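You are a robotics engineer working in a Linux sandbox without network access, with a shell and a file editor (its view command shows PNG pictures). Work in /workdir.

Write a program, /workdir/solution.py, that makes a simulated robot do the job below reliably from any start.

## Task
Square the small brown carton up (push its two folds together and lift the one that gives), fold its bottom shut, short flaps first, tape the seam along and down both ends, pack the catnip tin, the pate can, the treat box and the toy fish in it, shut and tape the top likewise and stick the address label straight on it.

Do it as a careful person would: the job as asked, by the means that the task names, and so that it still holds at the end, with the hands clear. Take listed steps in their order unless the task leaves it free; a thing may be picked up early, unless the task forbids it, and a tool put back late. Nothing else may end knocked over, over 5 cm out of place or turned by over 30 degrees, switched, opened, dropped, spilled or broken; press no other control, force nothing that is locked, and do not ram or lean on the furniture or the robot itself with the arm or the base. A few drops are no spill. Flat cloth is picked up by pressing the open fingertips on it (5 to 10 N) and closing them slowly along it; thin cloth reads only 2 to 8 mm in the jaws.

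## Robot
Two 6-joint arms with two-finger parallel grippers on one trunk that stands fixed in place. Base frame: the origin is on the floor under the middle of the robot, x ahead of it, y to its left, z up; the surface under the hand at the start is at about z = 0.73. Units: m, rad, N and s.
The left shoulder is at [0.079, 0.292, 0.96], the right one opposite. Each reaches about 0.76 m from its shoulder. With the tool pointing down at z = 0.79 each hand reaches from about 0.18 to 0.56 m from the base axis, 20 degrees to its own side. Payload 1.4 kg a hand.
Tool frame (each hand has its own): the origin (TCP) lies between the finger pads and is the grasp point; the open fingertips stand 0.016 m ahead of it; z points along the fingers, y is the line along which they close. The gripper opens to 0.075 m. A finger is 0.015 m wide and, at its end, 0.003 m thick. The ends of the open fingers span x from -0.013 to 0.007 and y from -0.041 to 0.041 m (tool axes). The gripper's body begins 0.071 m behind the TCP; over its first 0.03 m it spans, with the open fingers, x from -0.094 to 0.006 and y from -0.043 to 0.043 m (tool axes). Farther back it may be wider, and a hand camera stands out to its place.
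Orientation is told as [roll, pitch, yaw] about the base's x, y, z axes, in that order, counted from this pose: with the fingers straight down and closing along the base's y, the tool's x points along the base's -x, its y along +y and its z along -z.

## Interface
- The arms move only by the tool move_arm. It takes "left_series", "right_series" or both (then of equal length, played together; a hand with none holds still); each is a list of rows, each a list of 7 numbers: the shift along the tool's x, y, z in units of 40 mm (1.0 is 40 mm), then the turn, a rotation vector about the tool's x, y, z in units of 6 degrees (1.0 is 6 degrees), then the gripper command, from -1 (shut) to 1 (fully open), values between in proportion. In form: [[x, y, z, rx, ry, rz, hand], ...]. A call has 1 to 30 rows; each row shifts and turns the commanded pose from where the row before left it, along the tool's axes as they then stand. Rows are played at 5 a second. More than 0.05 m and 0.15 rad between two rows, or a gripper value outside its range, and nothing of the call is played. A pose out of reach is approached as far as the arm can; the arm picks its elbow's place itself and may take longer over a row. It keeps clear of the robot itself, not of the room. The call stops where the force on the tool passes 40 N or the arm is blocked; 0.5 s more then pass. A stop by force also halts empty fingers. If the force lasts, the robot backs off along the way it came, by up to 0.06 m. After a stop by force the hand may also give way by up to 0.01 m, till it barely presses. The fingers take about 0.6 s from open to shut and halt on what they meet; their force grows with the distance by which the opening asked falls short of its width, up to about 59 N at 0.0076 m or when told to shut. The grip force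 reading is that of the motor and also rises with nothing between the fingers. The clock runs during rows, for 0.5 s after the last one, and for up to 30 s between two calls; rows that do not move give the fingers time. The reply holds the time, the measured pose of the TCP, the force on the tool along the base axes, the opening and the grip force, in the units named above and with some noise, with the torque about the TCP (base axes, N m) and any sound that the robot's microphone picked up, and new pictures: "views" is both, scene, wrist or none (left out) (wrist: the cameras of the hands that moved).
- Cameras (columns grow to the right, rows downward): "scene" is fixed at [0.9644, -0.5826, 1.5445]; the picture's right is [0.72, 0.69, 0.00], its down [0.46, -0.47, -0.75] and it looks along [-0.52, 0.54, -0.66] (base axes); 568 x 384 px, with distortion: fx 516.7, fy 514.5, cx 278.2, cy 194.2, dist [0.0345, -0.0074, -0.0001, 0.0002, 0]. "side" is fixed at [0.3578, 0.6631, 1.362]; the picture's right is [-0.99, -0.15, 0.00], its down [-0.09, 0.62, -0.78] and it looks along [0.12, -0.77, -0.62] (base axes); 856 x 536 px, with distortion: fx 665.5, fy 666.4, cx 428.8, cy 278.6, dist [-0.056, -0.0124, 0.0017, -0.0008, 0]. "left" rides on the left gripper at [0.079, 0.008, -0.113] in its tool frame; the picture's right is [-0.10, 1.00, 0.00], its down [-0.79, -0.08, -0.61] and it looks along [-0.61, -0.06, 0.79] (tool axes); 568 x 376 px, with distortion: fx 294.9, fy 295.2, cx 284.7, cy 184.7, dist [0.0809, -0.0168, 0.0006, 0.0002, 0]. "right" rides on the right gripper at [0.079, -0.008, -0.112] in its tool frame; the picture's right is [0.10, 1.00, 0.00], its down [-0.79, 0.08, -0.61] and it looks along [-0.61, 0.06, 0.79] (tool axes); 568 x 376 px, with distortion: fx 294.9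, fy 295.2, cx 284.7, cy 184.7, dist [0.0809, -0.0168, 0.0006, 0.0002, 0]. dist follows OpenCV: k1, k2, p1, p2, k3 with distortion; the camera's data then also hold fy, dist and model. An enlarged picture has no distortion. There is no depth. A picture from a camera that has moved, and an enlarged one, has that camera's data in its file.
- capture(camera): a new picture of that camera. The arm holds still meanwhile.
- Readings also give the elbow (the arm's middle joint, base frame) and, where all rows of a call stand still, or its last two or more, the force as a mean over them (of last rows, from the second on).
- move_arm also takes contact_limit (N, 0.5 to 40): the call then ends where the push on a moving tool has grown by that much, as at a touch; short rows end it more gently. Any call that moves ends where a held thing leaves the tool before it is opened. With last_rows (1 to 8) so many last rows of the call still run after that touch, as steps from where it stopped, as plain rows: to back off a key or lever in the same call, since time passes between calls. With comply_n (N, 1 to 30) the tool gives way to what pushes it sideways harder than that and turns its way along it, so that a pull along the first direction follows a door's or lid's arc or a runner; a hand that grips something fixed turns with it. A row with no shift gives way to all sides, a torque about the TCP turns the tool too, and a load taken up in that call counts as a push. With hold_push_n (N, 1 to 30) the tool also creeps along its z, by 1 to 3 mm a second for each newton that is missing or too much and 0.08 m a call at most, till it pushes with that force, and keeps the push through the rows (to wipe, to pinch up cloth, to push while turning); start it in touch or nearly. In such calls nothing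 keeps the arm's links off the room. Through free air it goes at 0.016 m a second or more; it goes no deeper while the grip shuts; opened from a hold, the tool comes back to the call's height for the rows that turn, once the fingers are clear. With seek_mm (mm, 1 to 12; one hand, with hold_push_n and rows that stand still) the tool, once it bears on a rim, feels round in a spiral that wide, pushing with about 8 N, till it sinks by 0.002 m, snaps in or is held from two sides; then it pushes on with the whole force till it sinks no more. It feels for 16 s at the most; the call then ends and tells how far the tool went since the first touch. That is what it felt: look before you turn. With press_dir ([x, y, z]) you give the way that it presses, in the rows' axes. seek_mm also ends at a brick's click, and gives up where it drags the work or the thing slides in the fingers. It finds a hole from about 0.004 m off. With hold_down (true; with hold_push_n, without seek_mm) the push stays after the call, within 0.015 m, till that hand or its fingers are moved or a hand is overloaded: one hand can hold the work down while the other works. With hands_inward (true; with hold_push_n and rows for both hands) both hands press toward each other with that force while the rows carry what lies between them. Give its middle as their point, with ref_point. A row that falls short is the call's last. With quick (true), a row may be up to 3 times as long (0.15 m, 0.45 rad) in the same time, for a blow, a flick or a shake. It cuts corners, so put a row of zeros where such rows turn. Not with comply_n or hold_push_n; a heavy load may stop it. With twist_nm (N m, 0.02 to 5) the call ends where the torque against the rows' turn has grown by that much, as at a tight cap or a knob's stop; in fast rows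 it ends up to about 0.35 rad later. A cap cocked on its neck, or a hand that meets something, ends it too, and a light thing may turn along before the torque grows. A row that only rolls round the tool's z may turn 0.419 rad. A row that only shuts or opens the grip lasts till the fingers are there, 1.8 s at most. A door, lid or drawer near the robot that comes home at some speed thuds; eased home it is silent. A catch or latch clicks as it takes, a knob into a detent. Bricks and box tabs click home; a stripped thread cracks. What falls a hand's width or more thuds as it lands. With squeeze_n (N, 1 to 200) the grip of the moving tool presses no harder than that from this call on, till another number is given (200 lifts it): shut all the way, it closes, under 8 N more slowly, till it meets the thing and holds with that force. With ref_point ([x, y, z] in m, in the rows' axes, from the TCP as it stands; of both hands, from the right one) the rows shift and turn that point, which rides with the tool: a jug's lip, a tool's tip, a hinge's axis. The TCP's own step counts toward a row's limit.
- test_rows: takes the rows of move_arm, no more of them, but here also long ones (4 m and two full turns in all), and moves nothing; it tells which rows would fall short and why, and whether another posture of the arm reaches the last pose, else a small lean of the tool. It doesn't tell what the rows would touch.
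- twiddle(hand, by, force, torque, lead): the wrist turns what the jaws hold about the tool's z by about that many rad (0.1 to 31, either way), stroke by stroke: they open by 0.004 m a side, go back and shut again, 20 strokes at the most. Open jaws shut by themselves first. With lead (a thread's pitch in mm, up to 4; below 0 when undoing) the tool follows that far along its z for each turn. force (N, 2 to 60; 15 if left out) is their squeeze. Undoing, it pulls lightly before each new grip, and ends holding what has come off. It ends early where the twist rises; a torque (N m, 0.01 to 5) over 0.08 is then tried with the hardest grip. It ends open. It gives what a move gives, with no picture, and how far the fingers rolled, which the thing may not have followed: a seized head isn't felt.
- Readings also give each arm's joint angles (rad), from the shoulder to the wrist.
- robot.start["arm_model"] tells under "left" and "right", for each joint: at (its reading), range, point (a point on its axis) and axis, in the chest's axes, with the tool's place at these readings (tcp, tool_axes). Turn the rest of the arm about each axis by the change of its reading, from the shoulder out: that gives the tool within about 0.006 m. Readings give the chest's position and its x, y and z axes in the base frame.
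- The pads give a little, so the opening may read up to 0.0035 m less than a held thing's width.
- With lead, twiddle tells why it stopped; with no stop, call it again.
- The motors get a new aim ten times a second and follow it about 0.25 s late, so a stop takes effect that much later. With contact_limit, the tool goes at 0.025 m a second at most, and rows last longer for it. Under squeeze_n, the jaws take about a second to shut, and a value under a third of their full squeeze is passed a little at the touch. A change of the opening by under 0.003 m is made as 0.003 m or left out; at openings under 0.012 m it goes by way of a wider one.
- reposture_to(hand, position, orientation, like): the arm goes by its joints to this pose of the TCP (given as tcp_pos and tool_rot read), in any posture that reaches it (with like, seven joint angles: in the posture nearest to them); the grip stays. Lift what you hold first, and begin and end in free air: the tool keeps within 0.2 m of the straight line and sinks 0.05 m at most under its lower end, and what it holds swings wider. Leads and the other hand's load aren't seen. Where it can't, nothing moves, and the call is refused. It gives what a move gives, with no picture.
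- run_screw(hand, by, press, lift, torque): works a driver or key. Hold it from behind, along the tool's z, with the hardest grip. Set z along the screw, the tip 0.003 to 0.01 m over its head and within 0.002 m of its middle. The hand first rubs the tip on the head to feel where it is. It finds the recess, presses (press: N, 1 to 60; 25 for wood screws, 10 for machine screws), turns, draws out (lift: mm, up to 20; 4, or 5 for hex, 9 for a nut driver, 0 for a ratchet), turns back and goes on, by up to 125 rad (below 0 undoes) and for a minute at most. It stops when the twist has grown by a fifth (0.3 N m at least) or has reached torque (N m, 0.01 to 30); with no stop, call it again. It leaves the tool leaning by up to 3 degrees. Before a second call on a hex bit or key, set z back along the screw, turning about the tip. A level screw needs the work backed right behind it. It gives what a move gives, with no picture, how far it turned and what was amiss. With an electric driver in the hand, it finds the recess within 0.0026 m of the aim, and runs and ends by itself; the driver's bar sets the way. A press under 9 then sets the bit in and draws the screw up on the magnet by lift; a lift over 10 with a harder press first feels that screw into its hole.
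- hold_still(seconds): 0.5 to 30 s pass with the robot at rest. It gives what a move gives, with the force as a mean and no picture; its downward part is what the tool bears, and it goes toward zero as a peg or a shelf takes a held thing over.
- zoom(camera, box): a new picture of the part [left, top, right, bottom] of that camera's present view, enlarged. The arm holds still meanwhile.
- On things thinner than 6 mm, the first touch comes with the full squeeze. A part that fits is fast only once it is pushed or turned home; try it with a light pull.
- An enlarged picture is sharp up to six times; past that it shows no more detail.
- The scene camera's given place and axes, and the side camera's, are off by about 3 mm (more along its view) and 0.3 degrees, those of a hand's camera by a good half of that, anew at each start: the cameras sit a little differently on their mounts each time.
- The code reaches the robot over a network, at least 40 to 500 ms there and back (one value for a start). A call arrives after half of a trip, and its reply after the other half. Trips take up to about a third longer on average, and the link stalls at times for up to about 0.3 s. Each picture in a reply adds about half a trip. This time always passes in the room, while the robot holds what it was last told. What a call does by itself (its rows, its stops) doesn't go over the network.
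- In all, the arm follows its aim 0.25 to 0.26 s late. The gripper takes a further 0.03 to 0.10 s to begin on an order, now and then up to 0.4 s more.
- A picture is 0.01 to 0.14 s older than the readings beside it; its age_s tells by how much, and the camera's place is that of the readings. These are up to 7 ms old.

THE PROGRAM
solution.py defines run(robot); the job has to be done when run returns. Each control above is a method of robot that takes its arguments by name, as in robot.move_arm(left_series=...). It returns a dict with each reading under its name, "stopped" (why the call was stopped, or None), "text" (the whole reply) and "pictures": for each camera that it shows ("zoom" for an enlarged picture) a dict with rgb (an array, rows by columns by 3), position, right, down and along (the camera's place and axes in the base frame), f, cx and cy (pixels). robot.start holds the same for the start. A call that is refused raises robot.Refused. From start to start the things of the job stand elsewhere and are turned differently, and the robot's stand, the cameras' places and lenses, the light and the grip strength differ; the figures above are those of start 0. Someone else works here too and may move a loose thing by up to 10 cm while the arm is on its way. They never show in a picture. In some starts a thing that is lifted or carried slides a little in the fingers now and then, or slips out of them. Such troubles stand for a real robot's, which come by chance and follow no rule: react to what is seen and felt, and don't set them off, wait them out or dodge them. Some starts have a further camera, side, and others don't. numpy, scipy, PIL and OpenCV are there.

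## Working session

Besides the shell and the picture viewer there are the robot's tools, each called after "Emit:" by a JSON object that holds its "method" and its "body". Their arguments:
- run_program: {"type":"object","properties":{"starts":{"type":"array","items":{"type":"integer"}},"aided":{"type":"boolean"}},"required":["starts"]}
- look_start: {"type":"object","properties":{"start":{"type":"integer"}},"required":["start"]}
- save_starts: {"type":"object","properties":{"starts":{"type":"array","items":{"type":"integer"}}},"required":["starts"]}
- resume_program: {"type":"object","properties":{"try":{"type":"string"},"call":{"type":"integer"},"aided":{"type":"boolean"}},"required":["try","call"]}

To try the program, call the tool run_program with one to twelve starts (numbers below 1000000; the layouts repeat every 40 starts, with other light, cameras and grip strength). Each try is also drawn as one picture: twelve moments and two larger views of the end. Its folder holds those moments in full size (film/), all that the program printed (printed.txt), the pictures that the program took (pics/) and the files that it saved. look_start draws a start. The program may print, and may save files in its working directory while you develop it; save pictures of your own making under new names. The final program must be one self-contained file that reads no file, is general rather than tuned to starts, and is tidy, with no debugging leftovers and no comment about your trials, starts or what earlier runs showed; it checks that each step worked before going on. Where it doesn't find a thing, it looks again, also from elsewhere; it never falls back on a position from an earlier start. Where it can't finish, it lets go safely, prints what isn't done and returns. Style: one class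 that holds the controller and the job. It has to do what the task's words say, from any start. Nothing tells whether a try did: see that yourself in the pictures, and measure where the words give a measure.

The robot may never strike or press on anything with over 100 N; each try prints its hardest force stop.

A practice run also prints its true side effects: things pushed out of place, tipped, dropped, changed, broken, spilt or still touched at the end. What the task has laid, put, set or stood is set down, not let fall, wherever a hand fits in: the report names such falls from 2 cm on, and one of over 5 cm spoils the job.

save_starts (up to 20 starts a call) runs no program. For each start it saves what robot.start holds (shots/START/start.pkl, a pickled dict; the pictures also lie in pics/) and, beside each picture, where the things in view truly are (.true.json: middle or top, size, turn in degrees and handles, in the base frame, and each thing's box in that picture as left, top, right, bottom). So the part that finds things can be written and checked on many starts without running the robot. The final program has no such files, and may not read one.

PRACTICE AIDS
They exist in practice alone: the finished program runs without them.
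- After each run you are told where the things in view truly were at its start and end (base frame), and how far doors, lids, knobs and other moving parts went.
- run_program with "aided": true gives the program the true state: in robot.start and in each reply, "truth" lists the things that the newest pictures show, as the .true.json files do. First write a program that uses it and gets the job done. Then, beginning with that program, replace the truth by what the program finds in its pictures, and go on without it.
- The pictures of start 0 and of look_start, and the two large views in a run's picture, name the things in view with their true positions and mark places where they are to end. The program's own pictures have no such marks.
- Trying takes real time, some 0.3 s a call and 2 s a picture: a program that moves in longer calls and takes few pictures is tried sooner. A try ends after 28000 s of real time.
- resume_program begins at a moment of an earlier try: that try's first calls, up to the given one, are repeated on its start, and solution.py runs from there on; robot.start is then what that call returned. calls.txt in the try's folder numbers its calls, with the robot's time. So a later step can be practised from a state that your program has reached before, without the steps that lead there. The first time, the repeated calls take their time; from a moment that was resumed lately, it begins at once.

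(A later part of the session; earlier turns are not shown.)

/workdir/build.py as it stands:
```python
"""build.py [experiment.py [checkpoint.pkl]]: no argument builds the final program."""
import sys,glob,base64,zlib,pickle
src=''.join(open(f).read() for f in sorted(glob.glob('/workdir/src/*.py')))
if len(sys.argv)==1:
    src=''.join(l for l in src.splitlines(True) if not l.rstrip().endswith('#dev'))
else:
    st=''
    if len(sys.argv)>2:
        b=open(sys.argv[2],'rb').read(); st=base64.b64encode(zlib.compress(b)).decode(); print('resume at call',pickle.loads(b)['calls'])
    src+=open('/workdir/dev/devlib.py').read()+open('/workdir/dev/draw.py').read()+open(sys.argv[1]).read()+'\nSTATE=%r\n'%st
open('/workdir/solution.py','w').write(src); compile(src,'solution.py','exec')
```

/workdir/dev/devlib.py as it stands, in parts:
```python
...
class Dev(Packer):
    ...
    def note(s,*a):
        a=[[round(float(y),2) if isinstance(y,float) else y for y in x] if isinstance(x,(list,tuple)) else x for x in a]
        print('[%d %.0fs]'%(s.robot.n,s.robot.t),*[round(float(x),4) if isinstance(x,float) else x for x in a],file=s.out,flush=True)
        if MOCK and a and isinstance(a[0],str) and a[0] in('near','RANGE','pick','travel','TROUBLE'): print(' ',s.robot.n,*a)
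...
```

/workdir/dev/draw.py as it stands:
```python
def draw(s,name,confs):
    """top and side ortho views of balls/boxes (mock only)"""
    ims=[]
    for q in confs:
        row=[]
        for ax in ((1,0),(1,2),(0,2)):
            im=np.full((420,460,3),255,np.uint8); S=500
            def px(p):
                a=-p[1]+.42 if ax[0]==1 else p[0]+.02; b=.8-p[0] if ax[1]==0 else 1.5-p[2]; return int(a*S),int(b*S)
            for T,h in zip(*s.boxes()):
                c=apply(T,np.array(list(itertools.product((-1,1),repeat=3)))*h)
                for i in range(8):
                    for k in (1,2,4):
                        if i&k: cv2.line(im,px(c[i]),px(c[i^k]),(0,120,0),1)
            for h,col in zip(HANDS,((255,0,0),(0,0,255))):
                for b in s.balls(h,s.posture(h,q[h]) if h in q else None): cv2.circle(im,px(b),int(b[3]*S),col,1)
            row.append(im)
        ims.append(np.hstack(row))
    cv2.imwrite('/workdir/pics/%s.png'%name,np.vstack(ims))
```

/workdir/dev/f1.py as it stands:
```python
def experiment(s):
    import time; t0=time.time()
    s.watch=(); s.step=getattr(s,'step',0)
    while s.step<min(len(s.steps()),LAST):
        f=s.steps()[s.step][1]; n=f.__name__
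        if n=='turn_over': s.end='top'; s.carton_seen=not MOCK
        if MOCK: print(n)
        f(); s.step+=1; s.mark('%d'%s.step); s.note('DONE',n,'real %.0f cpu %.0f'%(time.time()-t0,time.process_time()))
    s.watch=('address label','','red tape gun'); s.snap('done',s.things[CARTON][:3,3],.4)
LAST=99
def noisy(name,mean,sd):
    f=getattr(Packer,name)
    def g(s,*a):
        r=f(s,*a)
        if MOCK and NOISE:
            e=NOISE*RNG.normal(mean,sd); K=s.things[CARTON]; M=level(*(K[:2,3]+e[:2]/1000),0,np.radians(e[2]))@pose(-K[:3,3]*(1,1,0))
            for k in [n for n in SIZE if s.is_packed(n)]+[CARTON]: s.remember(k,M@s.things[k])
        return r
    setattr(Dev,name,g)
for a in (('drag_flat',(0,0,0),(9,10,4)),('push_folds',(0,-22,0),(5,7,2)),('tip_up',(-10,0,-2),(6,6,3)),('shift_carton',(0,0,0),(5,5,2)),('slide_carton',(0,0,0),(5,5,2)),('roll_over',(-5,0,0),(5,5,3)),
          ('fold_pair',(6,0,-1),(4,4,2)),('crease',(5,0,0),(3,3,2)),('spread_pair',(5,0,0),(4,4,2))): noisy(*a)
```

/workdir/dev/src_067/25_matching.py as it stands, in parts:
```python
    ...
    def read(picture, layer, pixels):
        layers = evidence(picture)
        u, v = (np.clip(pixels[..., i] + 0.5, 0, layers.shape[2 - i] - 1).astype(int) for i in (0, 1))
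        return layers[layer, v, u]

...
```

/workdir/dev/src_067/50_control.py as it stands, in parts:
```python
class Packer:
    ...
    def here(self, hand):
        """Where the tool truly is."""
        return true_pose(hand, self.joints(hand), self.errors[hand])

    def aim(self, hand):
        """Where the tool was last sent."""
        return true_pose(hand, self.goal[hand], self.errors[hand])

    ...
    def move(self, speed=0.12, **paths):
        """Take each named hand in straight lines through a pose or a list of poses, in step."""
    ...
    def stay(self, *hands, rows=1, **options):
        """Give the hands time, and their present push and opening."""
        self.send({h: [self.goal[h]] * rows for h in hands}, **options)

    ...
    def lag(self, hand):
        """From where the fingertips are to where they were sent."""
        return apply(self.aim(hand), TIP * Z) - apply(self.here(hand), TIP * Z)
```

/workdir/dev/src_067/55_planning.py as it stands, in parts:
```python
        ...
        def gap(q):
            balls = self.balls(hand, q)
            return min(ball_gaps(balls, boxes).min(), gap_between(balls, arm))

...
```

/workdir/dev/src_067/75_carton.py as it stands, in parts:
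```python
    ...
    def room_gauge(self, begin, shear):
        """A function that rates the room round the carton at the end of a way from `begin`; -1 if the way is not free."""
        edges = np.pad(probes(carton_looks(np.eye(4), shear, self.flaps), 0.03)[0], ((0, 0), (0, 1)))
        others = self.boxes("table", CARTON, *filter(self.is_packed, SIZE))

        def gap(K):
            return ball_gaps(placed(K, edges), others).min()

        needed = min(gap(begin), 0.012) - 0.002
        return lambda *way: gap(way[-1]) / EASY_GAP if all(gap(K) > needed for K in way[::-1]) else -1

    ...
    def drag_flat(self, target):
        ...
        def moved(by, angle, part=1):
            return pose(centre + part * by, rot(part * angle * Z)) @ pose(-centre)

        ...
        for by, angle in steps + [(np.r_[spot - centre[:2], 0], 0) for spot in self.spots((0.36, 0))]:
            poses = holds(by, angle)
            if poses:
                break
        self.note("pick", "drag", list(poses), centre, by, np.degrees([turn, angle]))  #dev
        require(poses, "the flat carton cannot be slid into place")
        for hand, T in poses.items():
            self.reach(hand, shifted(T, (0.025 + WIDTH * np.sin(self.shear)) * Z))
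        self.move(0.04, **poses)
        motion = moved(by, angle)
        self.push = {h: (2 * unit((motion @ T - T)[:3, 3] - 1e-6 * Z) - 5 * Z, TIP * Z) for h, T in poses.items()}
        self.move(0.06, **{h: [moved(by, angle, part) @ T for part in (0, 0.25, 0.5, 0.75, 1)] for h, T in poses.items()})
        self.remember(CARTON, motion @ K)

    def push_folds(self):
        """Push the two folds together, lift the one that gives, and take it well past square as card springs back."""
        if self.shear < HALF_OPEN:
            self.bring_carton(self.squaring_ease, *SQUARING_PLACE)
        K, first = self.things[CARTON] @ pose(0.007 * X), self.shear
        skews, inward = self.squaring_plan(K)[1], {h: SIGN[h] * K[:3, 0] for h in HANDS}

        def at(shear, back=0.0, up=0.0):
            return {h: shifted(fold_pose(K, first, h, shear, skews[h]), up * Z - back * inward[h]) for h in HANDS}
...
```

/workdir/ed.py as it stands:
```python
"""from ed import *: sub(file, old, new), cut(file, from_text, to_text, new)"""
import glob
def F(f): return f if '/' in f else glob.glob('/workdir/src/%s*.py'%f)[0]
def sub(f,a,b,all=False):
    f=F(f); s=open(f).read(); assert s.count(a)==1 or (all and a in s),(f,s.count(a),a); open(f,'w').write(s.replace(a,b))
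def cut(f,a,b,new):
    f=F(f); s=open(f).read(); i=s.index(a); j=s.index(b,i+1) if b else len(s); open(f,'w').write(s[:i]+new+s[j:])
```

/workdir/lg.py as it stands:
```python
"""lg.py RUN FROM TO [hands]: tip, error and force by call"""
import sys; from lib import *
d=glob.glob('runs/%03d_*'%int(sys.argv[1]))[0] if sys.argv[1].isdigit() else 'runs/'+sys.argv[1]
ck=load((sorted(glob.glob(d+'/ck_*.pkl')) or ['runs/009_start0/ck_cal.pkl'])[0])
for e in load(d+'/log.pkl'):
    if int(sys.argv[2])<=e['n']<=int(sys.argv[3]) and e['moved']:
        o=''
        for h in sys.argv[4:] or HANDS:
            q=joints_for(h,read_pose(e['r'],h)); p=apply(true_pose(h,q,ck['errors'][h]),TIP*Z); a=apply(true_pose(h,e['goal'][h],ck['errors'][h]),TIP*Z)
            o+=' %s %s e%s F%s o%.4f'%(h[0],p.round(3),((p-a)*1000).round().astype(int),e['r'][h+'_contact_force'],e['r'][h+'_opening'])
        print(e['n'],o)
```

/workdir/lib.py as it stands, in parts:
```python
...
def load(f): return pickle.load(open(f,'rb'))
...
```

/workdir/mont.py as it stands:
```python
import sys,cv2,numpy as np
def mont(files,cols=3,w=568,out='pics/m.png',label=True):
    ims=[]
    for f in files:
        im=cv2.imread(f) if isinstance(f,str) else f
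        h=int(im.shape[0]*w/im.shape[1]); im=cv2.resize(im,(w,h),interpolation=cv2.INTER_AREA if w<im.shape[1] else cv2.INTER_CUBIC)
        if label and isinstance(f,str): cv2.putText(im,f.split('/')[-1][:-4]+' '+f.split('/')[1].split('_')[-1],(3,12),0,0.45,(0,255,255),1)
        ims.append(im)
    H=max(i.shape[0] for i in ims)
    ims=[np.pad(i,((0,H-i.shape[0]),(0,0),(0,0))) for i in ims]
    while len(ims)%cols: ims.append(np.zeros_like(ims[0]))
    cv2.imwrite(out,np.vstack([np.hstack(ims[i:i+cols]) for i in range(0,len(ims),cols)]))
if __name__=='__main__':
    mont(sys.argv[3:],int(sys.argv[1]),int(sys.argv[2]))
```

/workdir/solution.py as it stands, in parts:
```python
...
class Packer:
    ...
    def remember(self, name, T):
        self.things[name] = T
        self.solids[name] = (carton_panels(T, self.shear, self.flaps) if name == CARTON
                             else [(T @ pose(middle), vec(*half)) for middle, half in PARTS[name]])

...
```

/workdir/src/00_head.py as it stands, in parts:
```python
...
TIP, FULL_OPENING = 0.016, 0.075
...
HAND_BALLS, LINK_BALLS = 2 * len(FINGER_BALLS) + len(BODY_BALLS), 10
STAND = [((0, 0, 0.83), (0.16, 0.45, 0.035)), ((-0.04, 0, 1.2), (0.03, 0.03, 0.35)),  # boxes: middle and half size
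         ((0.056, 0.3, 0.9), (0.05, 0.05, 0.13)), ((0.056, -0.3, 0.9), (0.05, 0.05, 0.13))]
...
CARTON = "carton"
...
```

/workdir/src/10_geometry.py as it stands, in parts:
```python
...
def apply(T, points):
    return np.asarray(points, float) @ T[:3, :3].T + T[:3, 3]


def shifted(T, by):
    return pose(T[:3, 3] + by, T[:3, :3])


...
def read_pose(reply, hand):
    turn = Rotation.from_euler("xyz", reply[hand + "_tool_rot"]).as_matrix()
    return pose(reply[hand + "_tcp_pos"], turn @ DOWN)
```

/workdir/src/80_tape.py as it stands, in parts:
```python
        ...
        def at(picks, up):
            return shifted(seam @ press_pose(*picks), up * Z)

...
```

View /workdir/pics/m.png

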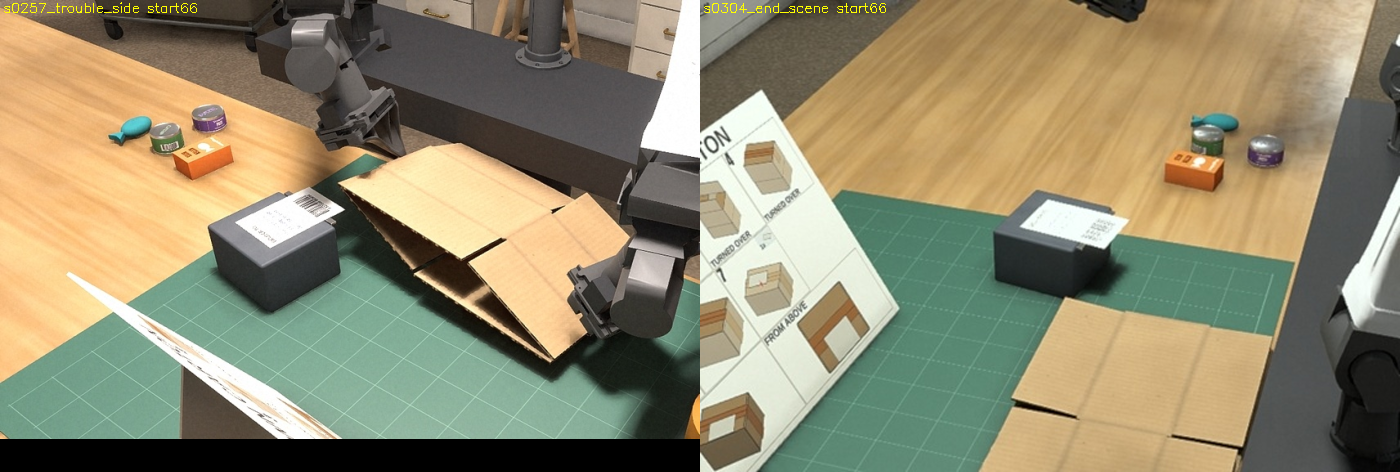

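```bash
cd /workdir && python3 lg.py 067_start66 244 255 | cut -c1-200; cat > w/n1.py <<'EOF'
import sys,glob,pickle
from lib import *
for d in sorted(glob.glob('runs/%s_start*'%sys.argv[1])):
    L=pickle.load(open(d+'/log.pkl','rb')); out=[]; on=False
    for e in L:
        r=e['r']; 
        if 'left_tcp_pos' not in r: continue
        A,B=[apply(read_pose(r,h),TIP*Z) for h in HANDS]
        F=np.linalg.norm(r['left_contact_force'][:2])
        if r['left_opening']<.001 and .007<r['right_opening']<.011 and A[2]<.77 and len(e['moved'])==2 and F>6 and not on and np.linalg.norm(A-B)>.3: on=True; out=[]; z0=B[2]; d0=np.linalg.norm(A-B); n0=e['n']
        if on:
            out.append('%2.0fN z%.0f d%.0f'%(F,(B[2]-z0)*1e3,(np.linalg.norm(A-B)-d0)*1e3))
            if len(out)==9: print(d.split('start')[1].rjust(3),n0,'x%.2f'%B[0],' | '.join(out)); on=False
EOF
./r w/n1.py 067; ./r w/n1.py 065; ./r w/n1.py 064
```

```text
244  l [0.295 0.355 0.732] e[ 5  4 -3] F[-0.4, 0.1, 2.3] o0.0000 r [ 0.27  -0.036  0.735] e[-1 -1  0] F[-0.5, -3.9, 8.0] o0.0099
245  l [0.29  0.331 0.735] e[ 2 -4  0] F[2.3, 3.4, -1.7] o0.0000 r [ 0.27  -0.036  0.735] e[-1 -1  0] F[-1.1, -2.3, 6.8] o0.0098
246  l [0.291 0.33  0.734] e[ 2 -4 -1] F[2.3, 5.0, -1.9] o0.0000 r [ 0.271 -0.035  0.736] e[-1  0  1] F[-1.9, -6.2, 6.1] o0.0098
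247  l [0.291 0.329 0.734] e[ 2 -5 -1] F[0.8, 7.5, 0.1] o0.0000 r [ 0.271 -0.034  0.736] e[0 1 1] F[-0.6, -9.0, 4.7] o0.0098
248  l [0.291 0.329 0.734] e[ 2 -5 -1] F[1.0, 7.5, -0.2] o0.0000 r [ 0.273 -0.033  0.748] e[ 1  1 -3] F[-1.6, -7.2, -2.0] o0.0094
249  l [0.29  0.328 0.734] e[ 2 -7 -1] F[2.0, 12.3, 0.5] o0.0000 r [ 0.274 -0.032  0.75 ] e[ 3  3 -1] F[0.7, -11.4, -2.2] o0.0091
250  l [0.288 0.326 0.734] e[ 0 -8 -1] F[2.7, 17.6, -0.1] o0.0000 r [ 0.275 -0.03   0.751] e[4 4 0] F[-1.1, -17.5, -1.3] o0.0086
251  l [0.288 0.326 0.734] e[-1 -7  0] F[0.9, 20.3, 1.0] o0.0000 r [ 0.276 -0.029  0.76 ] e[ 4  4 -2] F[-2.5, -17.2, -0.8] o0.0086
252  l [0.29  0.326 0.734] e[ 2 -3  0] F[1.5, 17.8, 1.3] o0.0000 r [ 0.278 -0.025  0.784] e[7 6 2] F[-1.5, -14.8, 0.6] o0.0091
253  l [0.292 0.323 0.734] e[4 0 0] F[1.3, 15.8, 0.9] o0.0000 r [ 0.278 -0.025  0.796] e[ 6  1 -9] F[0.7, -11.2, -3.8] o0.0090
254  l [0.299 0.318 0.738] e[12 10  1] F[1.6, 15.5, 2.4] o0.0000 r [ 0.275 -0.028  0.812] e[  3 -11 -25] F[0.9, -8.3, -8.2] o0.0091
255  l [0.307 0.314 0.741] e[21 25 -3] F[2.0, 16.6, 2.4] o0.0000 r [ 0.272 -0.03   0.825] e[ -1 -26 -36] F[0.5, -8.3, -9.1] o0.0091
111 129 x0.33  9N z0 d0 |  8N z15 d0 | 11N z16 d-3 | 19N z18 d-7 | 19N z27 d-7 | 17N z49 d-9 | 15N z76 d-16 |  8N z114 d-37 |  5N z134 d-62
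 12 122 x0.40 11N z0 d0 | 17N z2 d-5 | 17N z14 d-6 | 16N z36 d-8 | 12N z62 d-14 |  8N z96 d-30 |  6N z118 d-51 |  4N z132 d-78 |  2N z134 d-107
 14 107 x0.35  7N z0 d0 |  8N z14 d-0 | 11N z15 d-3 | 18N z16 d-7 | 17N z27 d-9 | 16N z48 d-10 | 13N z72 d-16 |  9N z106 d-31 |  6N z131 d-53
 16 142 x0.38  8N z0 d0 |  6N z2 d0 |  2N z-8 d-0 |  6N z-8 d-16 |  6N z-7 d-17 | 10N z-6 d-20 |  7N z6 d-20 | 11N z7 d-24 | 19N z8 d-28
 16 151 x0.42 18N z0 d0 | 17N z22 d-2 | 14N z48 d-8 | 12N z87 d-26 |  8N z111 d-49 |  5N z123 d-77 |  6N z122 d-103 |  1N z116 d-131 |  1N z115 d-132
 17 115 x0.36  9N z0 d0 |  7N z14 d0 | 12N z15 d-2 | 17N z18 d-7 | 19N z29 d-8 | 17N z47 d-9 | 13N z70 d-14 | 10N z107 d-28 |  7N z132 d-51
 18 120 x0.37  7N z0 d0 |  8N z1 d-2 |  6N z1 d-5 |  7N z16 d-5 | 12N z16 d-9 | 18N z18 d-13 | 18N z30 d-15 | 18N z52 d-17 | 16N z79 d-23
 18 129 x0.41 10N z0 d0 |  8N z23 d-24 |  7N z34 d-52 |  6N z35 d-80 |  1N z30 d-104 |  1N z28 d-106 |  1N z28 d-83 |  3N z28 d96 |  1N z13 d65
 19 117 x0.33  7N z0 d0 |  6N z1 d-2 |  9N z1 d-4 |  9N z13 d-5 | 14N z15 d-8 | 19N z16 d-12 | 20N z26 d-13 | 16N z48 d-16 | 15N z75 d-21
 19 126 x0.38 12N z0 d0 |  8N z24 d-22 |  6N z37 d-49 |  6N z39 d-76 |  1N z33 d-109 |  1N z31 d-110 |  4N z31 d-86 |  1N z31 d76 |  1N z15 d45
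  4 132 x0.33  6N z0 d0 |  8N z12 d-0 | 12N z14 d-4 | 18N z15 d-7 | 19N z24 d-8 | 17N z48 d-11 | 16N z76 d-19 | 10N z109 d-36 |  7N z131 d-60
  5 111 x0.43  7N z0 d0 |  6N z12 d0 | 11N z13 d-4 | 18N z14 d-7 | 17N z25 d-8 | 15N z46 d-9 | 12N z72 d-14 |  8N z108 d-29 |  6N z134 d-53
 66 143 x0.29  8N z0 d0 |  7N z12 d-0 | 13N z13 d-3 | 18N z14 d-7 | 20N z23 d-8 | 17N z46 d-9 | 15N z61 d-10 | 15N z78 d-8 |  2N z131 d-91
 66 247 x0.28  8N z0 d0 |  8N z12 d-0 | 12N z14 d-3 | 18N z15 d-7 | 20N z24 d-8 | 18N z48 d-9 | 16N z61 d-10 | 16N z77 d-9 | 17N z90 d-7
  9 127 x0.38  7N z0 d0 |  9N z1 d-2 |  9N z15 d-3 | 12N z17 d-6 | 17N z18 d-10 | 18N z29 d-11 | 17N z52 d-14 | 14N z77 d-19 | 10N z109 d-33
  9 136 x0.41  8N z0 d0 |  6N z12 d-27 |  4N z13 d-57 |  5N z7 d-83 |  4N z6 d-84 |  1N z6 d-62 |  2N z6 d85 |  2N z-10 d53 |  1N z-28 d34
 95 135 x0.32  6N z0 d0 |  7N z11 d-0 | 11N z12 d-3 | 16N z15 d-6 | 17N z24 d-7 | 18N z47 d-9 | 14N z72 d-14 |  9N z109 d-32 |  6N z132 d-55
 11 129 x0.33  7N z0 d0 |  8N z1 d-2 |  8N z1 d-4 | 11N z14 d-4 |  9N z20 d-7 | 16N z22 d-11 | 22N z31 d-11 | 19N z53 d-12 | 16N z90 d-20
 11 138 x0.38  9N z0 d0 |  7N z15 d-23 |  6N z18 d-43 |  5N z17 d-63 |  4N z11 d-88 |  4N z10 d-90 |  5N z10 d-69 |  1N z10 d71 |  2N z-6 d36
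 25 125 x0.35  9N z0 d0 |  8N z11 d-0 | 12N z12 d-3 | 18N z14 d-6 | 19N z25 d-7 | 17N z47 d-9 | 15N z77 d-16 | 10N z116 d-35 |  5N z139 d-62
 29 137 x0.41  6N z0 d0 |  7N z0 d-3 |  7N z12 d-3 | 12N z13 d-6 | 17N z15 d-11 | 19N z25 d-12 | 15N z45 d-12 | 13N z71 d-17 | 10N z105 d-30
 29 146 x0.43  8N z0 d0 |  6N z15 d-29 |  6N z17 d-60 |  5N z12 d-90 |  4N z10 d-91 |  1N z10 d-68 |  2N z10 d80 |  3N z-6 d48 |  2N z-23 d30
 33 166 x0.36  7N z0 d0 |  6N z-3 d7 |  2N z-3 d10 |  1N z-2 d11 |  4N z-10 d16 |  1N z-10 d271 |  1N z536 d68 |  1N z534 d68 |  1N z535 d68
 33 191 x0.37 10N z0 d0 |  9N z15 d-0 | 14N z15 d-3 | 18N z17 d-8 | 20N z28 d-9 | 19N z50 d-11 | 16N z81 d-19 | 10N z117 d-39 |  8N z136 d-62
 35 135 x0.39  6N z0 d0 |  8N z1 d-3 |  8N z12 d-3 | 13N z14 d-7 | 20N z15 d-10 | 19N z25 d-11 | 17N z47 d-14 | 13N z74 d-20 | 11N z108 d-35
 35 144 x0.42  8N z0 d0 |  6N z15 d-29 |  5N z16 d-59 |  4N z11 d-87 |  5N z10 d-87 |  1N z10 d-66 |  1N z10 d86 |  1N z-5 d55 |  1N z-24 d34
 41 155 x0.36  7N z0 d0 |  7N z1 d-2 |  8N z1 d-5 |  8N z12 d-6 | 13N z13 d-10 | 20N z15 d-14 | 20N z26 d-15 | 19N z47 d-17 | 15N z77 d-25
 41 164 x0.41 11N z0 d0 |  7N z19 d-22 |  5N z29 d-49 |  4N z28 d-75 |  2N z21 d-103 |  3N z20 d-104 |  0N z20 d-80 |  1N z20 d85 |  1N z2 d54
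 42 122 x0.40  7N z0 d0 |  8N z16 d0 | 14N z18 d-3 | 19N z23 d-7 | 19N z33 d-8 | 17N z53 d-10 | 13N z78 d-16 |  8N z111 d-31 |  6N z133 d-56
 43 149 x0.42  7N z0 d0 |  7N z1 d-2 |  8N z13 d-3 | 12N z14 d-6 | 18N z16 d-11 | 18N z25 d-12 | 18N z47 d-13 | 15N z73 d-18 | 11N z109 d-34
 47 134 x0.42  6N z0 d0 |  8N z1 d-2 |  8N z14 d-3 | 12N z16 d-6 | 18N z19 d-10 | 19N z28 d-11 | 16N z50 d-13 | 14N z75 d-18 | 10N z111 d-34
 50 150 x0.43  8N z0 d0 |  9N z11 d-0 | 13N z13 d-5 | 16N z14 d-10 | 17N z24 d-11 | 15N z47 d-12 | 15N z73 d-18 | 13N z107 d-34 |  7N z132 d-59
 55 151 x0.31  7N z0 d0 |  8N z11 d-0 | 12N z12 d-3 | 16N z12 d-5 | 17N z24 d-6 | 15N z46 d-8 | 13N z72 d-13 | 10N z109 d-31 |  6N z131 d-53
 71 131 x0.31  7N z0 d0 |  9N z10 d-0 | 13N z11 d-3 | 17N z13 d-6 | 19N z23 d-7 | 17N z44 d-8 | 14N z70 d-12 | 10N z107 d-29 |  5N z132 d-55
  1 136 x0.36  6N z0 d0 |  3N z0 d2 |  3N z4 d-1 |  1N z-7 d4 |  7N z-7 d-16 |  5N z-6 d-19 |  9N z-6 d-21 | 10N z7 d-22 | 14N z9 d-26
  1 145 x0.40 21N z0 d0 | 19N z13 d-2 | 18N z37 d-4 | 15N z66 d-14 | 12N z97 d-31 |  8N z113 d-47 |  8N z124 d-65 |  7N z128 d-91 |  3N z123 d-127
 13 119 x0.45  9N z0 d0 |  8N z11 d-0 | 12N z13 d-4 | 16N z15 d-9 | 18N z25 d-10 | 15N z47 d-11 | 14N z73 d-15 | 11N z105 d-27 | 10N z129 d-46
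 15 156 x0.31  7N z0 d0 |  7N z15 d-0 | 11N z16 d-3 | 19N z19 d-7 | 18N z28 d-8 | 16N z52 d-11 | 15N z82 d-19 |  8N z115 d-38 |  6N z133 d-57
  2 112 x0.40  7N z0 d0 |  8N z14 d-0 | 11N z16 d-3 | 16N z19 d-6 | 18N z30 d-8 | 16N z49 d-9 | 13N z73 d-14 | 10N z109 d-30 |  9N z130 d-50
 22 123 x0.33  6N z0 d0 |  9N z0 d-2 |  8N z13 d-3 | 12N z16 d-7 | 18N z17 d-10 | 20N z28 d-12 | 17N z48 d-14 | 15N z74 d-21 | 11N z106 d-36
 22 132 x0.39 10N z0 d0 |  7N z12 d-22 |  5N z17 d-49 |  4N z12 d-83 |  5N z10 d-83 |  1N z10 d-71 |  1N z10 d105 |  1N z-5 d73 |  1N z-25 d54
 26 153 x0.29  9N z0 d0 |  9N z15 d0 | 12N z18 d-3 | 18N z19 d-7 | 18N z29 d-8 | 18N z54 d-11 | 15N z81 d-17 | 11N z114 d-33 | 10N z131 d-46
 26 162 x0.30 11N z0 d0 | 14N z-0 d-18 | 11N z4 d-49 | 11N z3 d-49 |  1N z3 d-48 |  1N z3 d40 |  0N z-5 d-4 |  1N z-21 d-37 |  0N z-21 d-37
  3 140 x0.40 11N z0 d0 | 17N z1 d-5 | 18N z13 d-5 | 15N z35 d-7 | 13N z62 d-13 |  9N z96 d-28 |  5N z121 d-51 |  4N z134 d-79 |  1N z136 d-106
 31 132 x0.31  8N z0 d0 |  9N z12 d-0 | 11N z14 d-3 | 18N z17 d-8 | 18N z25 d-8 | 15N z45 d-9 | 15N z72 d-15 | 12N z106 d-30 |  7N z128 d-51
  6 137 x0.45  6N z0 d0 |  8N z12 d0 | 11N z14 d-4 | 17N z17 d-9 | 19N z28 d-10 | 16N z49 d-11 | 14N z80 d-18 | 10N z110 d-31 | 10N z129 d-47
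  7 124 x0.43  7N z0 d0 | 11N z1 d-2 |  8N z17 d-2 | 13N z17 d-6 | 17N z18 d-11 | 19N z26 d-11 | 18N z49 d-13 | 15N z74 d-17 | 17N z107 d-31
  7 155 x0.36  7N z0 d0 |  5N z30 d-8 |  5N z42 d-46 |  8N z63 d-70 |  1N z104 d-8 |  2N z105 d250 |  1N z513 d100 |  1N z513 d100 |  0N z513 d100
  8 158 x0.44  6N z0 d0 |  7N z12 d-0 | 13N z16 d-4 | 17N z17 d-7 | 20N z27 d-9 | 16N z49 d-10 | 13N z73 d-16 | 12N z103 d-27 | 10N z128 d-46
```

```bash
cd /workdir && cat > w/n2.py <<'EOF'
import sys,glob,re
import numpy as np
num=lambda s:[float(x) for x in re.findall(r'-?\d+\.?\d*(?:e-?\d+)?',s)]
for f in sorted(glob.glob('runs/06[457]_start*/notes.txt')):
    last=None; pend=None
    L=open(f).read().split('\n')
    for i,l in enumerate(L):
        if 'see carton' in l and not 'see carton' in L[i+1]:
            v=num(l.split('see carton')[1]); cur=np.array([v[1],v[2],v[4]])
            if pend is not None:
                d=cur-last; d[2]=(d[2]+90)%180-90
                print(f[5:8],f.split('start')[1][:-10].rjust(3),pend[0],'plan',np.round(pend[1]),'err',np.round(d*(1e3,1e3,1)-pend[1])); pend=None
            last=cur
        if 'pick drag' in l:
            v=num(l.split('] ',2)[2]); pend=(l.count("'")//2,np.array([v[3]*1e3,v[4]*1e3,v[7]]))
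EOF
python3 w/n2.py | awk '{printf "%s%s", $0, (NR%2? "   ||  ":"\n")}' | sed 's/  */ /g'
```

```text
064 1 2 plan [-17. -95. -46.] err [16. 22. 9.] || 064 1 2 plan [-17. -30. -13.] err [ 6. -19. 5.]
064 13 2 plan [-64. -71. -1.] err [17. 4. -4.] || 064 15 2 plan [-10. -79. 46.] err [-0. 7. 0.]
064 15 2 plan [ -8. -78. 41.] err [-8. -0. 5.] || 064 15 2 plan [ 8. 0. -4.] err [ -5. -18. -1.]
064 2 2 plan [-39. -60. 9.] err [ 4. -7. -5.] || 064 22 2 plan [ 50. -70. -15.] err [ -8. -21. -1.]
064 26 2 plan [-24. -41. 14.] err [ 15. -15. -6.] || 064 3 2 plan [-105. -68. -36.] err [12. 0. 3.]
064 3 2 plan [-12. 0. -4.] err [ 5. -32. 1.] || 064 31 2 plan [-46. -79. -15.] err [ 0. -21. 2.]
064 6 2 plan [-54. -70. -16.] err [ 1. -2. -1.] || 064 7 2 plan [-75. -8. -46.] err [ 18. -10. 9.]
064 7 2 plan [-52. 6. -31.] err [13. -3. -0.] || 064 8 2 plan [ 44. -21. 10.] err [10. -7. -3.]
065 11 2 plan [ 10. -87. -18.] err [ -3. -32. -3.] || 065 25 2 plan [-53. -49. 5.] err [ -4. -23. 1.]
065 29 2 plan [-102. -145. 8.] err [ -7. -28. 2.] || 065 33 2 plan [-10. -37. -46.] err [2. 5. 9.]
065 33 2 plan [ -1. -18. -46.] err [13. 1. 9.] || 065 33 2 plan [ -9. -16. -46.] err [14. -5. -2.]
065 33 2 plan [-18. -22. -18.] err [15. -5. -6.] || 065 33 2 plan [-35. -15. 6.] err [-2. 1. 3.]
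065 35 2 plan [ -43. -195. -34.] err [ -3. -32. -1.] || 065 41 2 plan [-18. -94. -46.] err [18. 24. 9.]
065 41 2 plan [-19. -32. -13.] err [20. 32. 13.] || 065 41 2 plan [-20. -32. -13.] err [ 9. 2. -2.]
065 42 2 plan [-35. -60. 9.] err [ 4. -9. -3.] || 065 43 2 plan [-84. -48. -37.] err [17. -1. 6.]
065 43 2 plan [-17. 1. 0.] err [ 5. -2. 1.] || 065 43 2 plan [-5. 2. -7.] err [ 5. -35. -3.]
065 47 2 plan [-75. -9. -46.] err [15. -8. 7.] || 065 47 2 plan [-50. 4. -28.] err [14. -4. -2.]
065 47 2 plan [-14. 4. 2.] err [ 5. -24. 3.] || 065 50 2 plan [ -7. -90. 5.] err [-12. -32. 3.]
065 55 2 plan [-26. -70. 46.] err [-3. 12. 2.] || 065 55 2 plan [-25. -83. 46.] err [ -4. -25. 6.]
065 71 2 plan [-66. -60. -4.] err [ 4. -30. 2.] || 067 111 2 plan [-47. -60. -3.] err [-19. -28. -11.]
067 12 2 plan [-60. -81. -17.] err [ 4. -35. -1.] || 067 14 2 plan [-26. -58. 10.] err [ -0. -13. -1.]
067 16 2 plan [ 7. -106. -31.] err [ 3. -4. -7.] || 067 16 2 plan [-3. 4. 6.] err [-11. -42. 7.]
067 17 2 plan [ 32. -29. -13.] err [-16. -34. -6.] || 067 18 2 plan [-29. -63. 7.] err [-16. -26. 2.]
067 19 2 plan [ -4. -79. -25.] err [ -6. -24. 1.] || 067 4 2 plan [ -9. -121. -28.] err [ -3. -52. -4.]
067 5 2 plan [-95. -14. 7.] err [ 3. -22. -3.] || 067 66 2 plan [-26. -44. 14.] err [-5. 0. 4.]
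067 66 2 plan [ 5. 0. -4.] err [-10. -69. -6.] || 067 66 2 plan [10. 69. 7.] err [0. 5. 1.]
067 66 2 plan [ 0. -5. -2.] err [ 2. -2. -4.] || 067 66 2 plan [-2. 2. 4.] err [-2. 5. 4.]
067 66 2 plan [ 2. -5. -4.] err [ 2. -0. -3.] || 067 66 2 plan [-2. -0. 3.] err [-2. 2. 3.]
067 66 2 plan [ 2. -2. -3.] err [ 1. -1. -3.] || 067 66 2 plan [33. 29. 18.] err [-21. -14. -13.]
067 66 2 plan [ 1. 14. 0.] err [-1. -3. 0.] || 067 66 2 plan [ 1. 23. 0.] err [ 0. -0. 1.]
067 9 2 plan [ 36. -87. -13.] err [-11. -31. -5.] || 067 95 2 plan [-10. -68. 46.] err [-9. 12. 1.]
067 95 2 plan [ 1. -73. 39.] err [-12. -25. 8.] || 
```

```bash
cd /workdir && grep -n "room_gauge" src/*.py | cut -c1-190 && sed -n 268,306p src/75_carton.py
```

```text
src/75_carton.py:8:    def room_gauge(self, begin, shear):
src/75_carton.py:36:        room = self.room_gauge(K, self.shear)
src/75_carton.py:59:            stop = self.next_stop(at(*place), self.room_gauge(self.things[CARTON], self.shear))
src/75_carton.py:97:        room = self.room_gauge(K, self.shear)
src/75_carton.py:211:        angles, room, boxes = np.linspace(0.12, SQUARE, 9), self.room_gauge(K, shear), self.boxes(CARTON)
src/75_carton.py:330:        room, boxes, styles = self.room_gauge(K, self.shear), self.boxes(CARTON), {}
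            self.reach(hand, way[0])
        self.move(0.08, **{h: way[1] for h, way in ways.items()})
        self.settle(*HANDS, tries=2)
        self.push = {h: (5 * unit((way[2] - way[1])[:3, 3]), vec(0, SIGN[h] * FULL_OPENING / 2, TIP))
                     for h, way in ways.items()}
        self.move(0.03, **{h: way[2] for h, way in ways.items()})
        self.err("clamp", *HANDS)  #dev

    def slide_carton(self, target):
        """Clamp the lying or closed carton near the upper edges of two opposite walls and slide it to `target`."""
        motion = target @ inverse(self.things[CARTON])
        moved = [CARTON, *filter(self.is_packed, SIZE)]

        def plan(hand, *style):
            wall, half = max(self.solids[CARTON][:4], key=lambda panel: SIGN[hand] * panel[0][1, 1])
            point, outward = apply(wall, wall[2, :3].round() * (half - 0.018)), unit(wall[:3, 1] * (1, 1, 0))
            poses = [pad_on(hand, point + out * outward + up * Z, SIGN[hand] * outward, *style, FULL_OPENING)
                     for out, up in ((0.017, 0.048), (0.013, 0), (0.002, 0))]
            return poses + [motion @ T for T in poses[::-1]]

        self.opening = dict.fromkeys(HANDS, FULL_OPENING)
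        ways = {h: plan(h, *self.pick(h, lambda *p: plan(h, *p), (0.75, 0.85), (0.2, 0.5, 0, -0.2), but=moved, enough=0.5))
                for h in HANDS}
        self.clamp(ways)
        for name in moved:
            self.remember(name, motion @ self.things[name])
        self.move(0.05, **{h: way[3] for h, way in ways.items()})
        self.snap("slid", target[:3, 3] + .05 * Z, .7, ("scene",)); self.err("slid", *HANDS)  #dev
        self.push.clear()
        self.move(0.06, **{h: way[4:] for h, way in ways.items()})

    def roll_over(self):
        """Clamp the upturned carton near an upper corner, lift it till it hangs and lay it on its far short wall."""
        K = self.carton_frame(X)
        ahead, across, height = K[:3, 0], np.cross(Z, K[:3, 0]), 2 * LONG_HINGE + FLAP + BOARD / 2
        foot = np.r_[(K[:3, 3] + (LENGTH / 2 + BOARD) * ahead)[:2], MAT]
        radius = (height - 0.025) * Z - (LENGTH - 0.018) * ahead
        upright = np.arctan2(-radius @ ahead, radius[2])
        stages = [(0, 0, 0.045, 0.015), (0, 0, 0, 0.01), *((upright * part, 0.6 * part, 0, 0) for part in np.arange(6) / 5),
```

```bash
cd /workdir && cat > /tmp/e.py <<'EOF'
from ed import *
sub('00','((0, 0, 0.83), (0.16, 0.45, 0.035))','((0, 0, 0.78), (0.16, 0.45, 0.085))')
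sub('75','''    def room_gauge(self, begin, shear):
        """A function that rates the room round the carton at the end of a way from `begin`; -1 if the way is not free."""
''','''    def room_gauge(self, shear, *ends):
        """A function that rates the room round the carton at the end of a way, with -1 if the way is not free.

        A way need not have more room than the given `ends` have.
        """
''')
sub('75','needed = min(gap(begin), 0.012) - 0.002','needed = min(0.012, *map(gap, ends)) - 0.002')
sub('75','self.room_gauge(K, self.shear)','self.room_gauge(self.shear, K)',all=True)
sub('75','self.room_gauge(K, shear)','self.room_gauge(shear, K)')
sub('75','self.room_gauge(self.things[CARTON], self.shear)','self.room_gauge(self.shear, self.things[CARTON], at(*place))')
cut('75','''        self.move(0.04, **poses)
        motion = moved''','''    def push_folds''','''        self.move(0.04, **poses)
        self.push = {h: (-5 * Z, TIP * Z) for h in poses}
        self.stay(*poses)
        landed = {h: self.lag(h) for h in poses}
        self.remember(CARTON, moved(by, angle) @ K)
        self.move(0.06, **{h: [moved(by, angle, part) @ T for part in (0.25, 0.5, 0.75, 1)] for h, T in poses.items()})
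        ends = {h: apply(self.aim(h), TIP * Z) - landed[h] for h in poses}
        for _ in range(3):
            short = {h: (end - apply(self.here(h), TIP * Z)) * (1, 1, 0) for h, end in ends.items()}
            self.note("short", *(1000 * v[:2].round(3) for v in short.values()))  #dev
            if max(map(np.linalg.norm, short.values())) > 0.003:
                self.move(0.04, **{h: shifted(self.aim(h), np.clip(short[h], -0.015, 0.015)) for h in poses})

''')
EOF
./r /tmp/e.py; python3 build.py dev/f1.py; cat mockall.sh; NOISE=1 sh mockall.sh 26 31 15 11 25 17 4 2>&1 | cut -c1-220
```

```text
#!/bin/sh
# mockall.sh layouts...: problems of the kinematic smoke test
echo "$@" | tr ' ' '\n' | OMP_NUM_THREADS=1 OPENBLAS_NUM_THREADS=1 xargs -P2 -I{} sh -c 'timeout 250 python3 -u mock.py {} > /tmp/mock_{}.txt 2>&1'
for n in "$@"; do awk -v n=$n '/^[a-z_]+$/{s=$0} /TROUBLE|RANGE|near|room -/{ $1=""; if(!seen[$0]++ && c[s]++<2) print n, s, $0} /^mock ok/{ok=1} END{if(!ok) print n, s, "unfinished"}' /tmp/mock_$n.txt; done | sed 's/np.float64//g; s/ require <.*//' | cut -c1-130
26 stick_label  near {'arms': -1}
31 tape_end  travel left room -3.969659368177614e-06
31 tape_end  travel left room -0.0032098986483923703
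31 stick_label  TROUBLE the carton stands in the way of the label take_label < lay_label < achieve
31 stick_label  near {'arms': -2}
15 tape_end  travel left room -0.00729169714055029
15 tape_end  travel left room -0.004167723599653797
15 stick_label  near {'arms': 0}
11 tape_end  travel left room -0.004772537859801973
11 tape_end  travel left room -0.002057398831460302
11 stick_label  near {'arms': -1}
25 tape_end  travel left room -0.006492755401705571
25 tape_end  travel left room -0.006925920887892709
25 stick_label  travel left room -0.027782178494162372
25 stick_label  TROUBLE the left arm finds no free way
17 stand_up  travel left room -0.00022948635260627154
17 tape_end  travel left room -0.006890870242682243
17 tape_end  travel left room -0.001511799162046537
17 stick_label  near {'arms': 0}
4 tape_end  travel left room -0.003887992363033624
4 tape_end  travel left room -0.0027577116396982904
4 stick_label  near {'arms': 0}
```

```bash
cd /workdir && sed 's/np.float64//g' /tmp/mock_26.txt | cut -c1-150 | sed -n '10,24p'; sed 's/np.float64//g' /tmp/mock_25.txt | cut -c1-150 | tail -22; cat src/85_label.py
```

```text
  34 pick spot 0.73 [ 0.352 -0.55 ] 0
square_up
  46 pick place 0.17 False [0.32 0.14] -1.77 now -0.63
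  46 pick drag ['left', 'right'] [0.31  0.206 0.738] [ 0.01  -0.066  0.   ] [2.59 2.59]
  56 pick drag ['left', 'right'] [0.313 0.134 0.738] [0.007 0.006 0.   ] [4.847 4.847]
  66 pick drag ['left', 'right'] [0.321 0.145 0.738] [-0.001 -0.005  0.   ] [7.477 7.477]
stand_up
  109 pick place 1.25 False [0.4  0.16] -1.78 now 0.12
  109 pick left 0.86 [0.75, 0.2]
  109 pick right 1 [0.75, 0.2]
  119 pick tip up 0.75 left [0.4  0.16]
fold_short_flaps
  134 pick place 1.0 False [0.4  0.12] 1.77 now 0.65
  134 pick shift 0.3 [1, -0.3, 'left', 6, -1]
  142 pick left 0.82 [0.35, 0.25]
  567 travel left room -0.027782178494162372
                      ~~~~~~~~~~~~~~^^
  File "/workdir/solution.py", line 2607, in see_label
    if MOCK: s.see_carton(); return s.things[LABEL][2,3]>.82
             ~~~~~~~~~~~~^^
  File "/workdir/solution.py", line 2593, in see_carton
    if MOCK: s.park(*[h for h in HANDS if h not in s.carried])
             ~~~~~~^^^^^^^^^^^^^^^^^^^^^^^^^^^^^^^^^^^^^^^^^^^
  File "/workdir/solution.py", line 2577, in park
    Dev.park(s,h)
    ~~~~~~~~^^^^^
  File "/workdir/solution.py", line 1099, in park
    self.travel(hand, PARKED * MIRROR[hand])
    ~~~~~~~~~~~^^^^^^^^^^^^^^^^^^^^^^^^^^^^^
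  File "/workdir/solution.py", line 1085, in travel
    require(room > -0.02, f"the {hand} arm finds no free way")
    ~~~~~~~^^^^^^^^^^^^^^^^^^^^^^^^^^^^^^^^^^^^^^^^^^^^^^^^^^^
  File "/workdir/solution.py", line 128, in require
    raise RuntimeError(complaint)
RuntimeError: the left arm finds no free way

mock ok 569 calls 1276 s

    # ------------------------------------------------------------ the label

    def laying_plan(self, hand, skew, flip, least=-np.inf):
        """How easily a hand lays the label on a long flap; its pitch, the place, and how the other hand presses."""
        boxes, helper, styles = self.boxes(LABEL, *SIZE), OTHER[hand], {}
        places = [self.things[CARTON] @ SEAM @ level(0, side * LABEL_ASIDE, 0, yaw) for side in (-1, 1) for yaw in (0, np.pi)]
        self.opening = {h: 0.0 for h in HANDS}

        def rate(floor, pitch, index):
            floor, laid = max(least, floor), places[index] @ label_grasp(skew, pitch, flip)
            drawn = shifted(laid, 0.015 * Z - LABEL_DRAW * places[index][:3, 0])
            ease = self.ease(hand, [*hovering(shifted(laid, 0.015 * Z)), drawn], boxes, least=floor)
            if ease <= floor:
                return ease
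            arms = [self.balls(hand, self.posture(hand, T)) for T in (laid, shifted(laid, 0.018 * Z), drawn)]
            rating, styles[pitch, index] = self.best(
                lambda low, *p: self.ease(helper, dabs(places[index], LABEL_HOLDS[::2], *p)[::3], boxes, arms, max(floor, low)),
                (0.3, 0.5, 0.7, 0.9), np.arange(0, 6.2, 0.3), (0, 0.8, -0.8, 1.6, -1.6), enough=0.7)
            return min(ease, rating)

        ease, (pitch, index) = self.best(rate, (0.45, 0.6), range(4), enough=0.55)
        return ease, pitch, inverse(self.things[CARTON]) @ places[index], styles.get((pitch, index))

    def take_label(self):
        """Pinch the end of the label that overhangs the feeder, and lift it off."""
        if not self.label_waits():
            self.find(FEEDER, self.things[FEEDER][:3, 3])
        label, boxes = self.things[LABEL], self.boxes(LABEL)

        def plan(pitch, skew, flip):
            T = shifted(label @ label_grasp(skew, pitch, flip), -0.003 * Z)
            return [shifted(T, -0.04 * heading(yaw_of(label) + skew)), T, shifted(T, 0.09 * Z)]

        def rate(least, pitch, skew, flip, hand):
            self.opening[hand] = 0.05
            ease = self.ease(hand, plan(pitch, skew, flip), boxes, least=least)
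            return ease if ease <= least else min(ease, self.laying_plan(hand, skew, flip, least)[0])

        ease, (*picks, hand) = self.best(rate, (0.15, 0.3, 0.45, 0.6), (0, 0.3, -0.3, 0.6, -0.6, 0.9, -0.9), (1, -1),
                                         (RIGHT, LEFT), enough=0.5)
        self.note("pick", "label", round(ease, 2), picks, hand)  #dev
        if ease < 0.2 and self.things[CARTON][1, 3] < 0.11:
            self.slide_carton(shifted(self.things[CARTON], (0.14 - self.things[CARTON][1, 3]) * Y))
            raise RuntimeError("the carton stands in the way of the label")
        require(ease > 0, "no arm can take the label")
        self.label_hold = hand, *picks[1:], *self.laying_plan(hand, *picks[1:])[1:]
        self.opening[hand] = 0.05
        before, on, above = plan(*picks)
        self.reach(hand, before, 0.003)
        self.move(0.03, **{hand: on})
        self.settle(hand, within=0.003, tries=2)
        self.snap("take", label[:3, 3], .25); self.err("take", hand)  #dev
        self.grip(**{hand: 0.0})
        self.carried[hand] = LABEL, label_grasp(picks[1], 0, picks[2])
        del self.solids[LABEL]
        self.move(0.05, **{hand: above})

    def lay_label(self):
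        """Lay the label down from its far end, and hold it there while the finger is drawn from under it."""
        if not self.carried:
            self.see_carton()
            self.take_label()
        self.see_carton()
        hand, skew, flip, pitch, place, style = self.label_hold
        helper, place = OTHER[hand], self.things[CARTON] @ place
        laid = place @ label_grasp(skew, pitch, flip)
        arc = [shifted(laid, 0.1 * place[:3, :3] @ vec(1 - np.cos(slope), 0, np.sin(slope))) for slope in np.linspace(pitch + 0.15, 0, 5)]
        self.note("pick", "lay", pitch, place[:3, 3], style)  #dev
        self.reach(hand, shifted(arc[0], 0.03 * Z), 0.0015)
        self.snap("hang", place[:3, 3], .3)  #dev
        self.move(0.04, **{hand: arc})
        self.snap("laid", place[:3, 3], .3); self.err("laid", hand)  #dev
        holding = dabs(place, LABEL_HOLDS, *style)
        self.reach(helper, shifted(holding[0], 0.03 * Z))
        self.move(0.05, **{helper: holding[:-1]})
        self.snap("held", place[:3, 3], .3); self.err("held", *HANDS)  #dev
        del self.carried[hand]
        self.opening[hand] = 0.014
        drawn = shifted(laid, 0.003 * Z - LABEL_DRAW * place[:3, 0])
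        self.move(0.015, **{hand: [shifted(laid, 0.005 * Z), drawn, shifted(drawn, 0.012 * Z)]})
        self.snap("out", place[:3, 3], .3); self.err("out", hand)  #dev
        self.move(0.06, **{helper: holding[-1]})
        self.things[LABEL], self.label_laid = place, True

    def smooth_label(self):
        """Press all of the label on."""
        place, boxes = self.things[LABEL], self.boxes(CARTON, LABEL, *SIZE)
        spots = list(itertools.product((-0.043, -0.015, 0.015, 0.043), (-0.022, 0.022)))
        self.opening = {h: 0.0 for h in HANDS}
        ease, (*style, hand) = self.best(lambda least, *p: self.ease(p[-1], dabs(place, spots, *p[:-1])[::3], boxes, least=least),
                                         (0.3, 0.5, 0.7), np.arange(0, 6.2, 0.4), (0,), HANDS, enough=0.7)
        require(ease > 0, "no arm can press the label on")
        way = dabs(place, spots, *style)
        self.reach(hand, shifted(way[0], 0.02 * Z))
        self.move(0.06, **{hand: way})
        self.label_pressed = True

    def stick_label(self):
        self.achieve(lambda: self.label_laid and (self.see_label() or not self.label_waits()), self.lay_label)
        self.achieve(lambda: self.label_pressed, self.smooth_label)
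        require(self.see_label(), "the label has come off")
        askew = np.degrees(abs(wrap(yaw_of(self.things[LABEL]) - yaw_of(self.things[CARTON]), np.pi)))
        require(askew < 8, f"the label is {askew:.0f} degrees askew")
```

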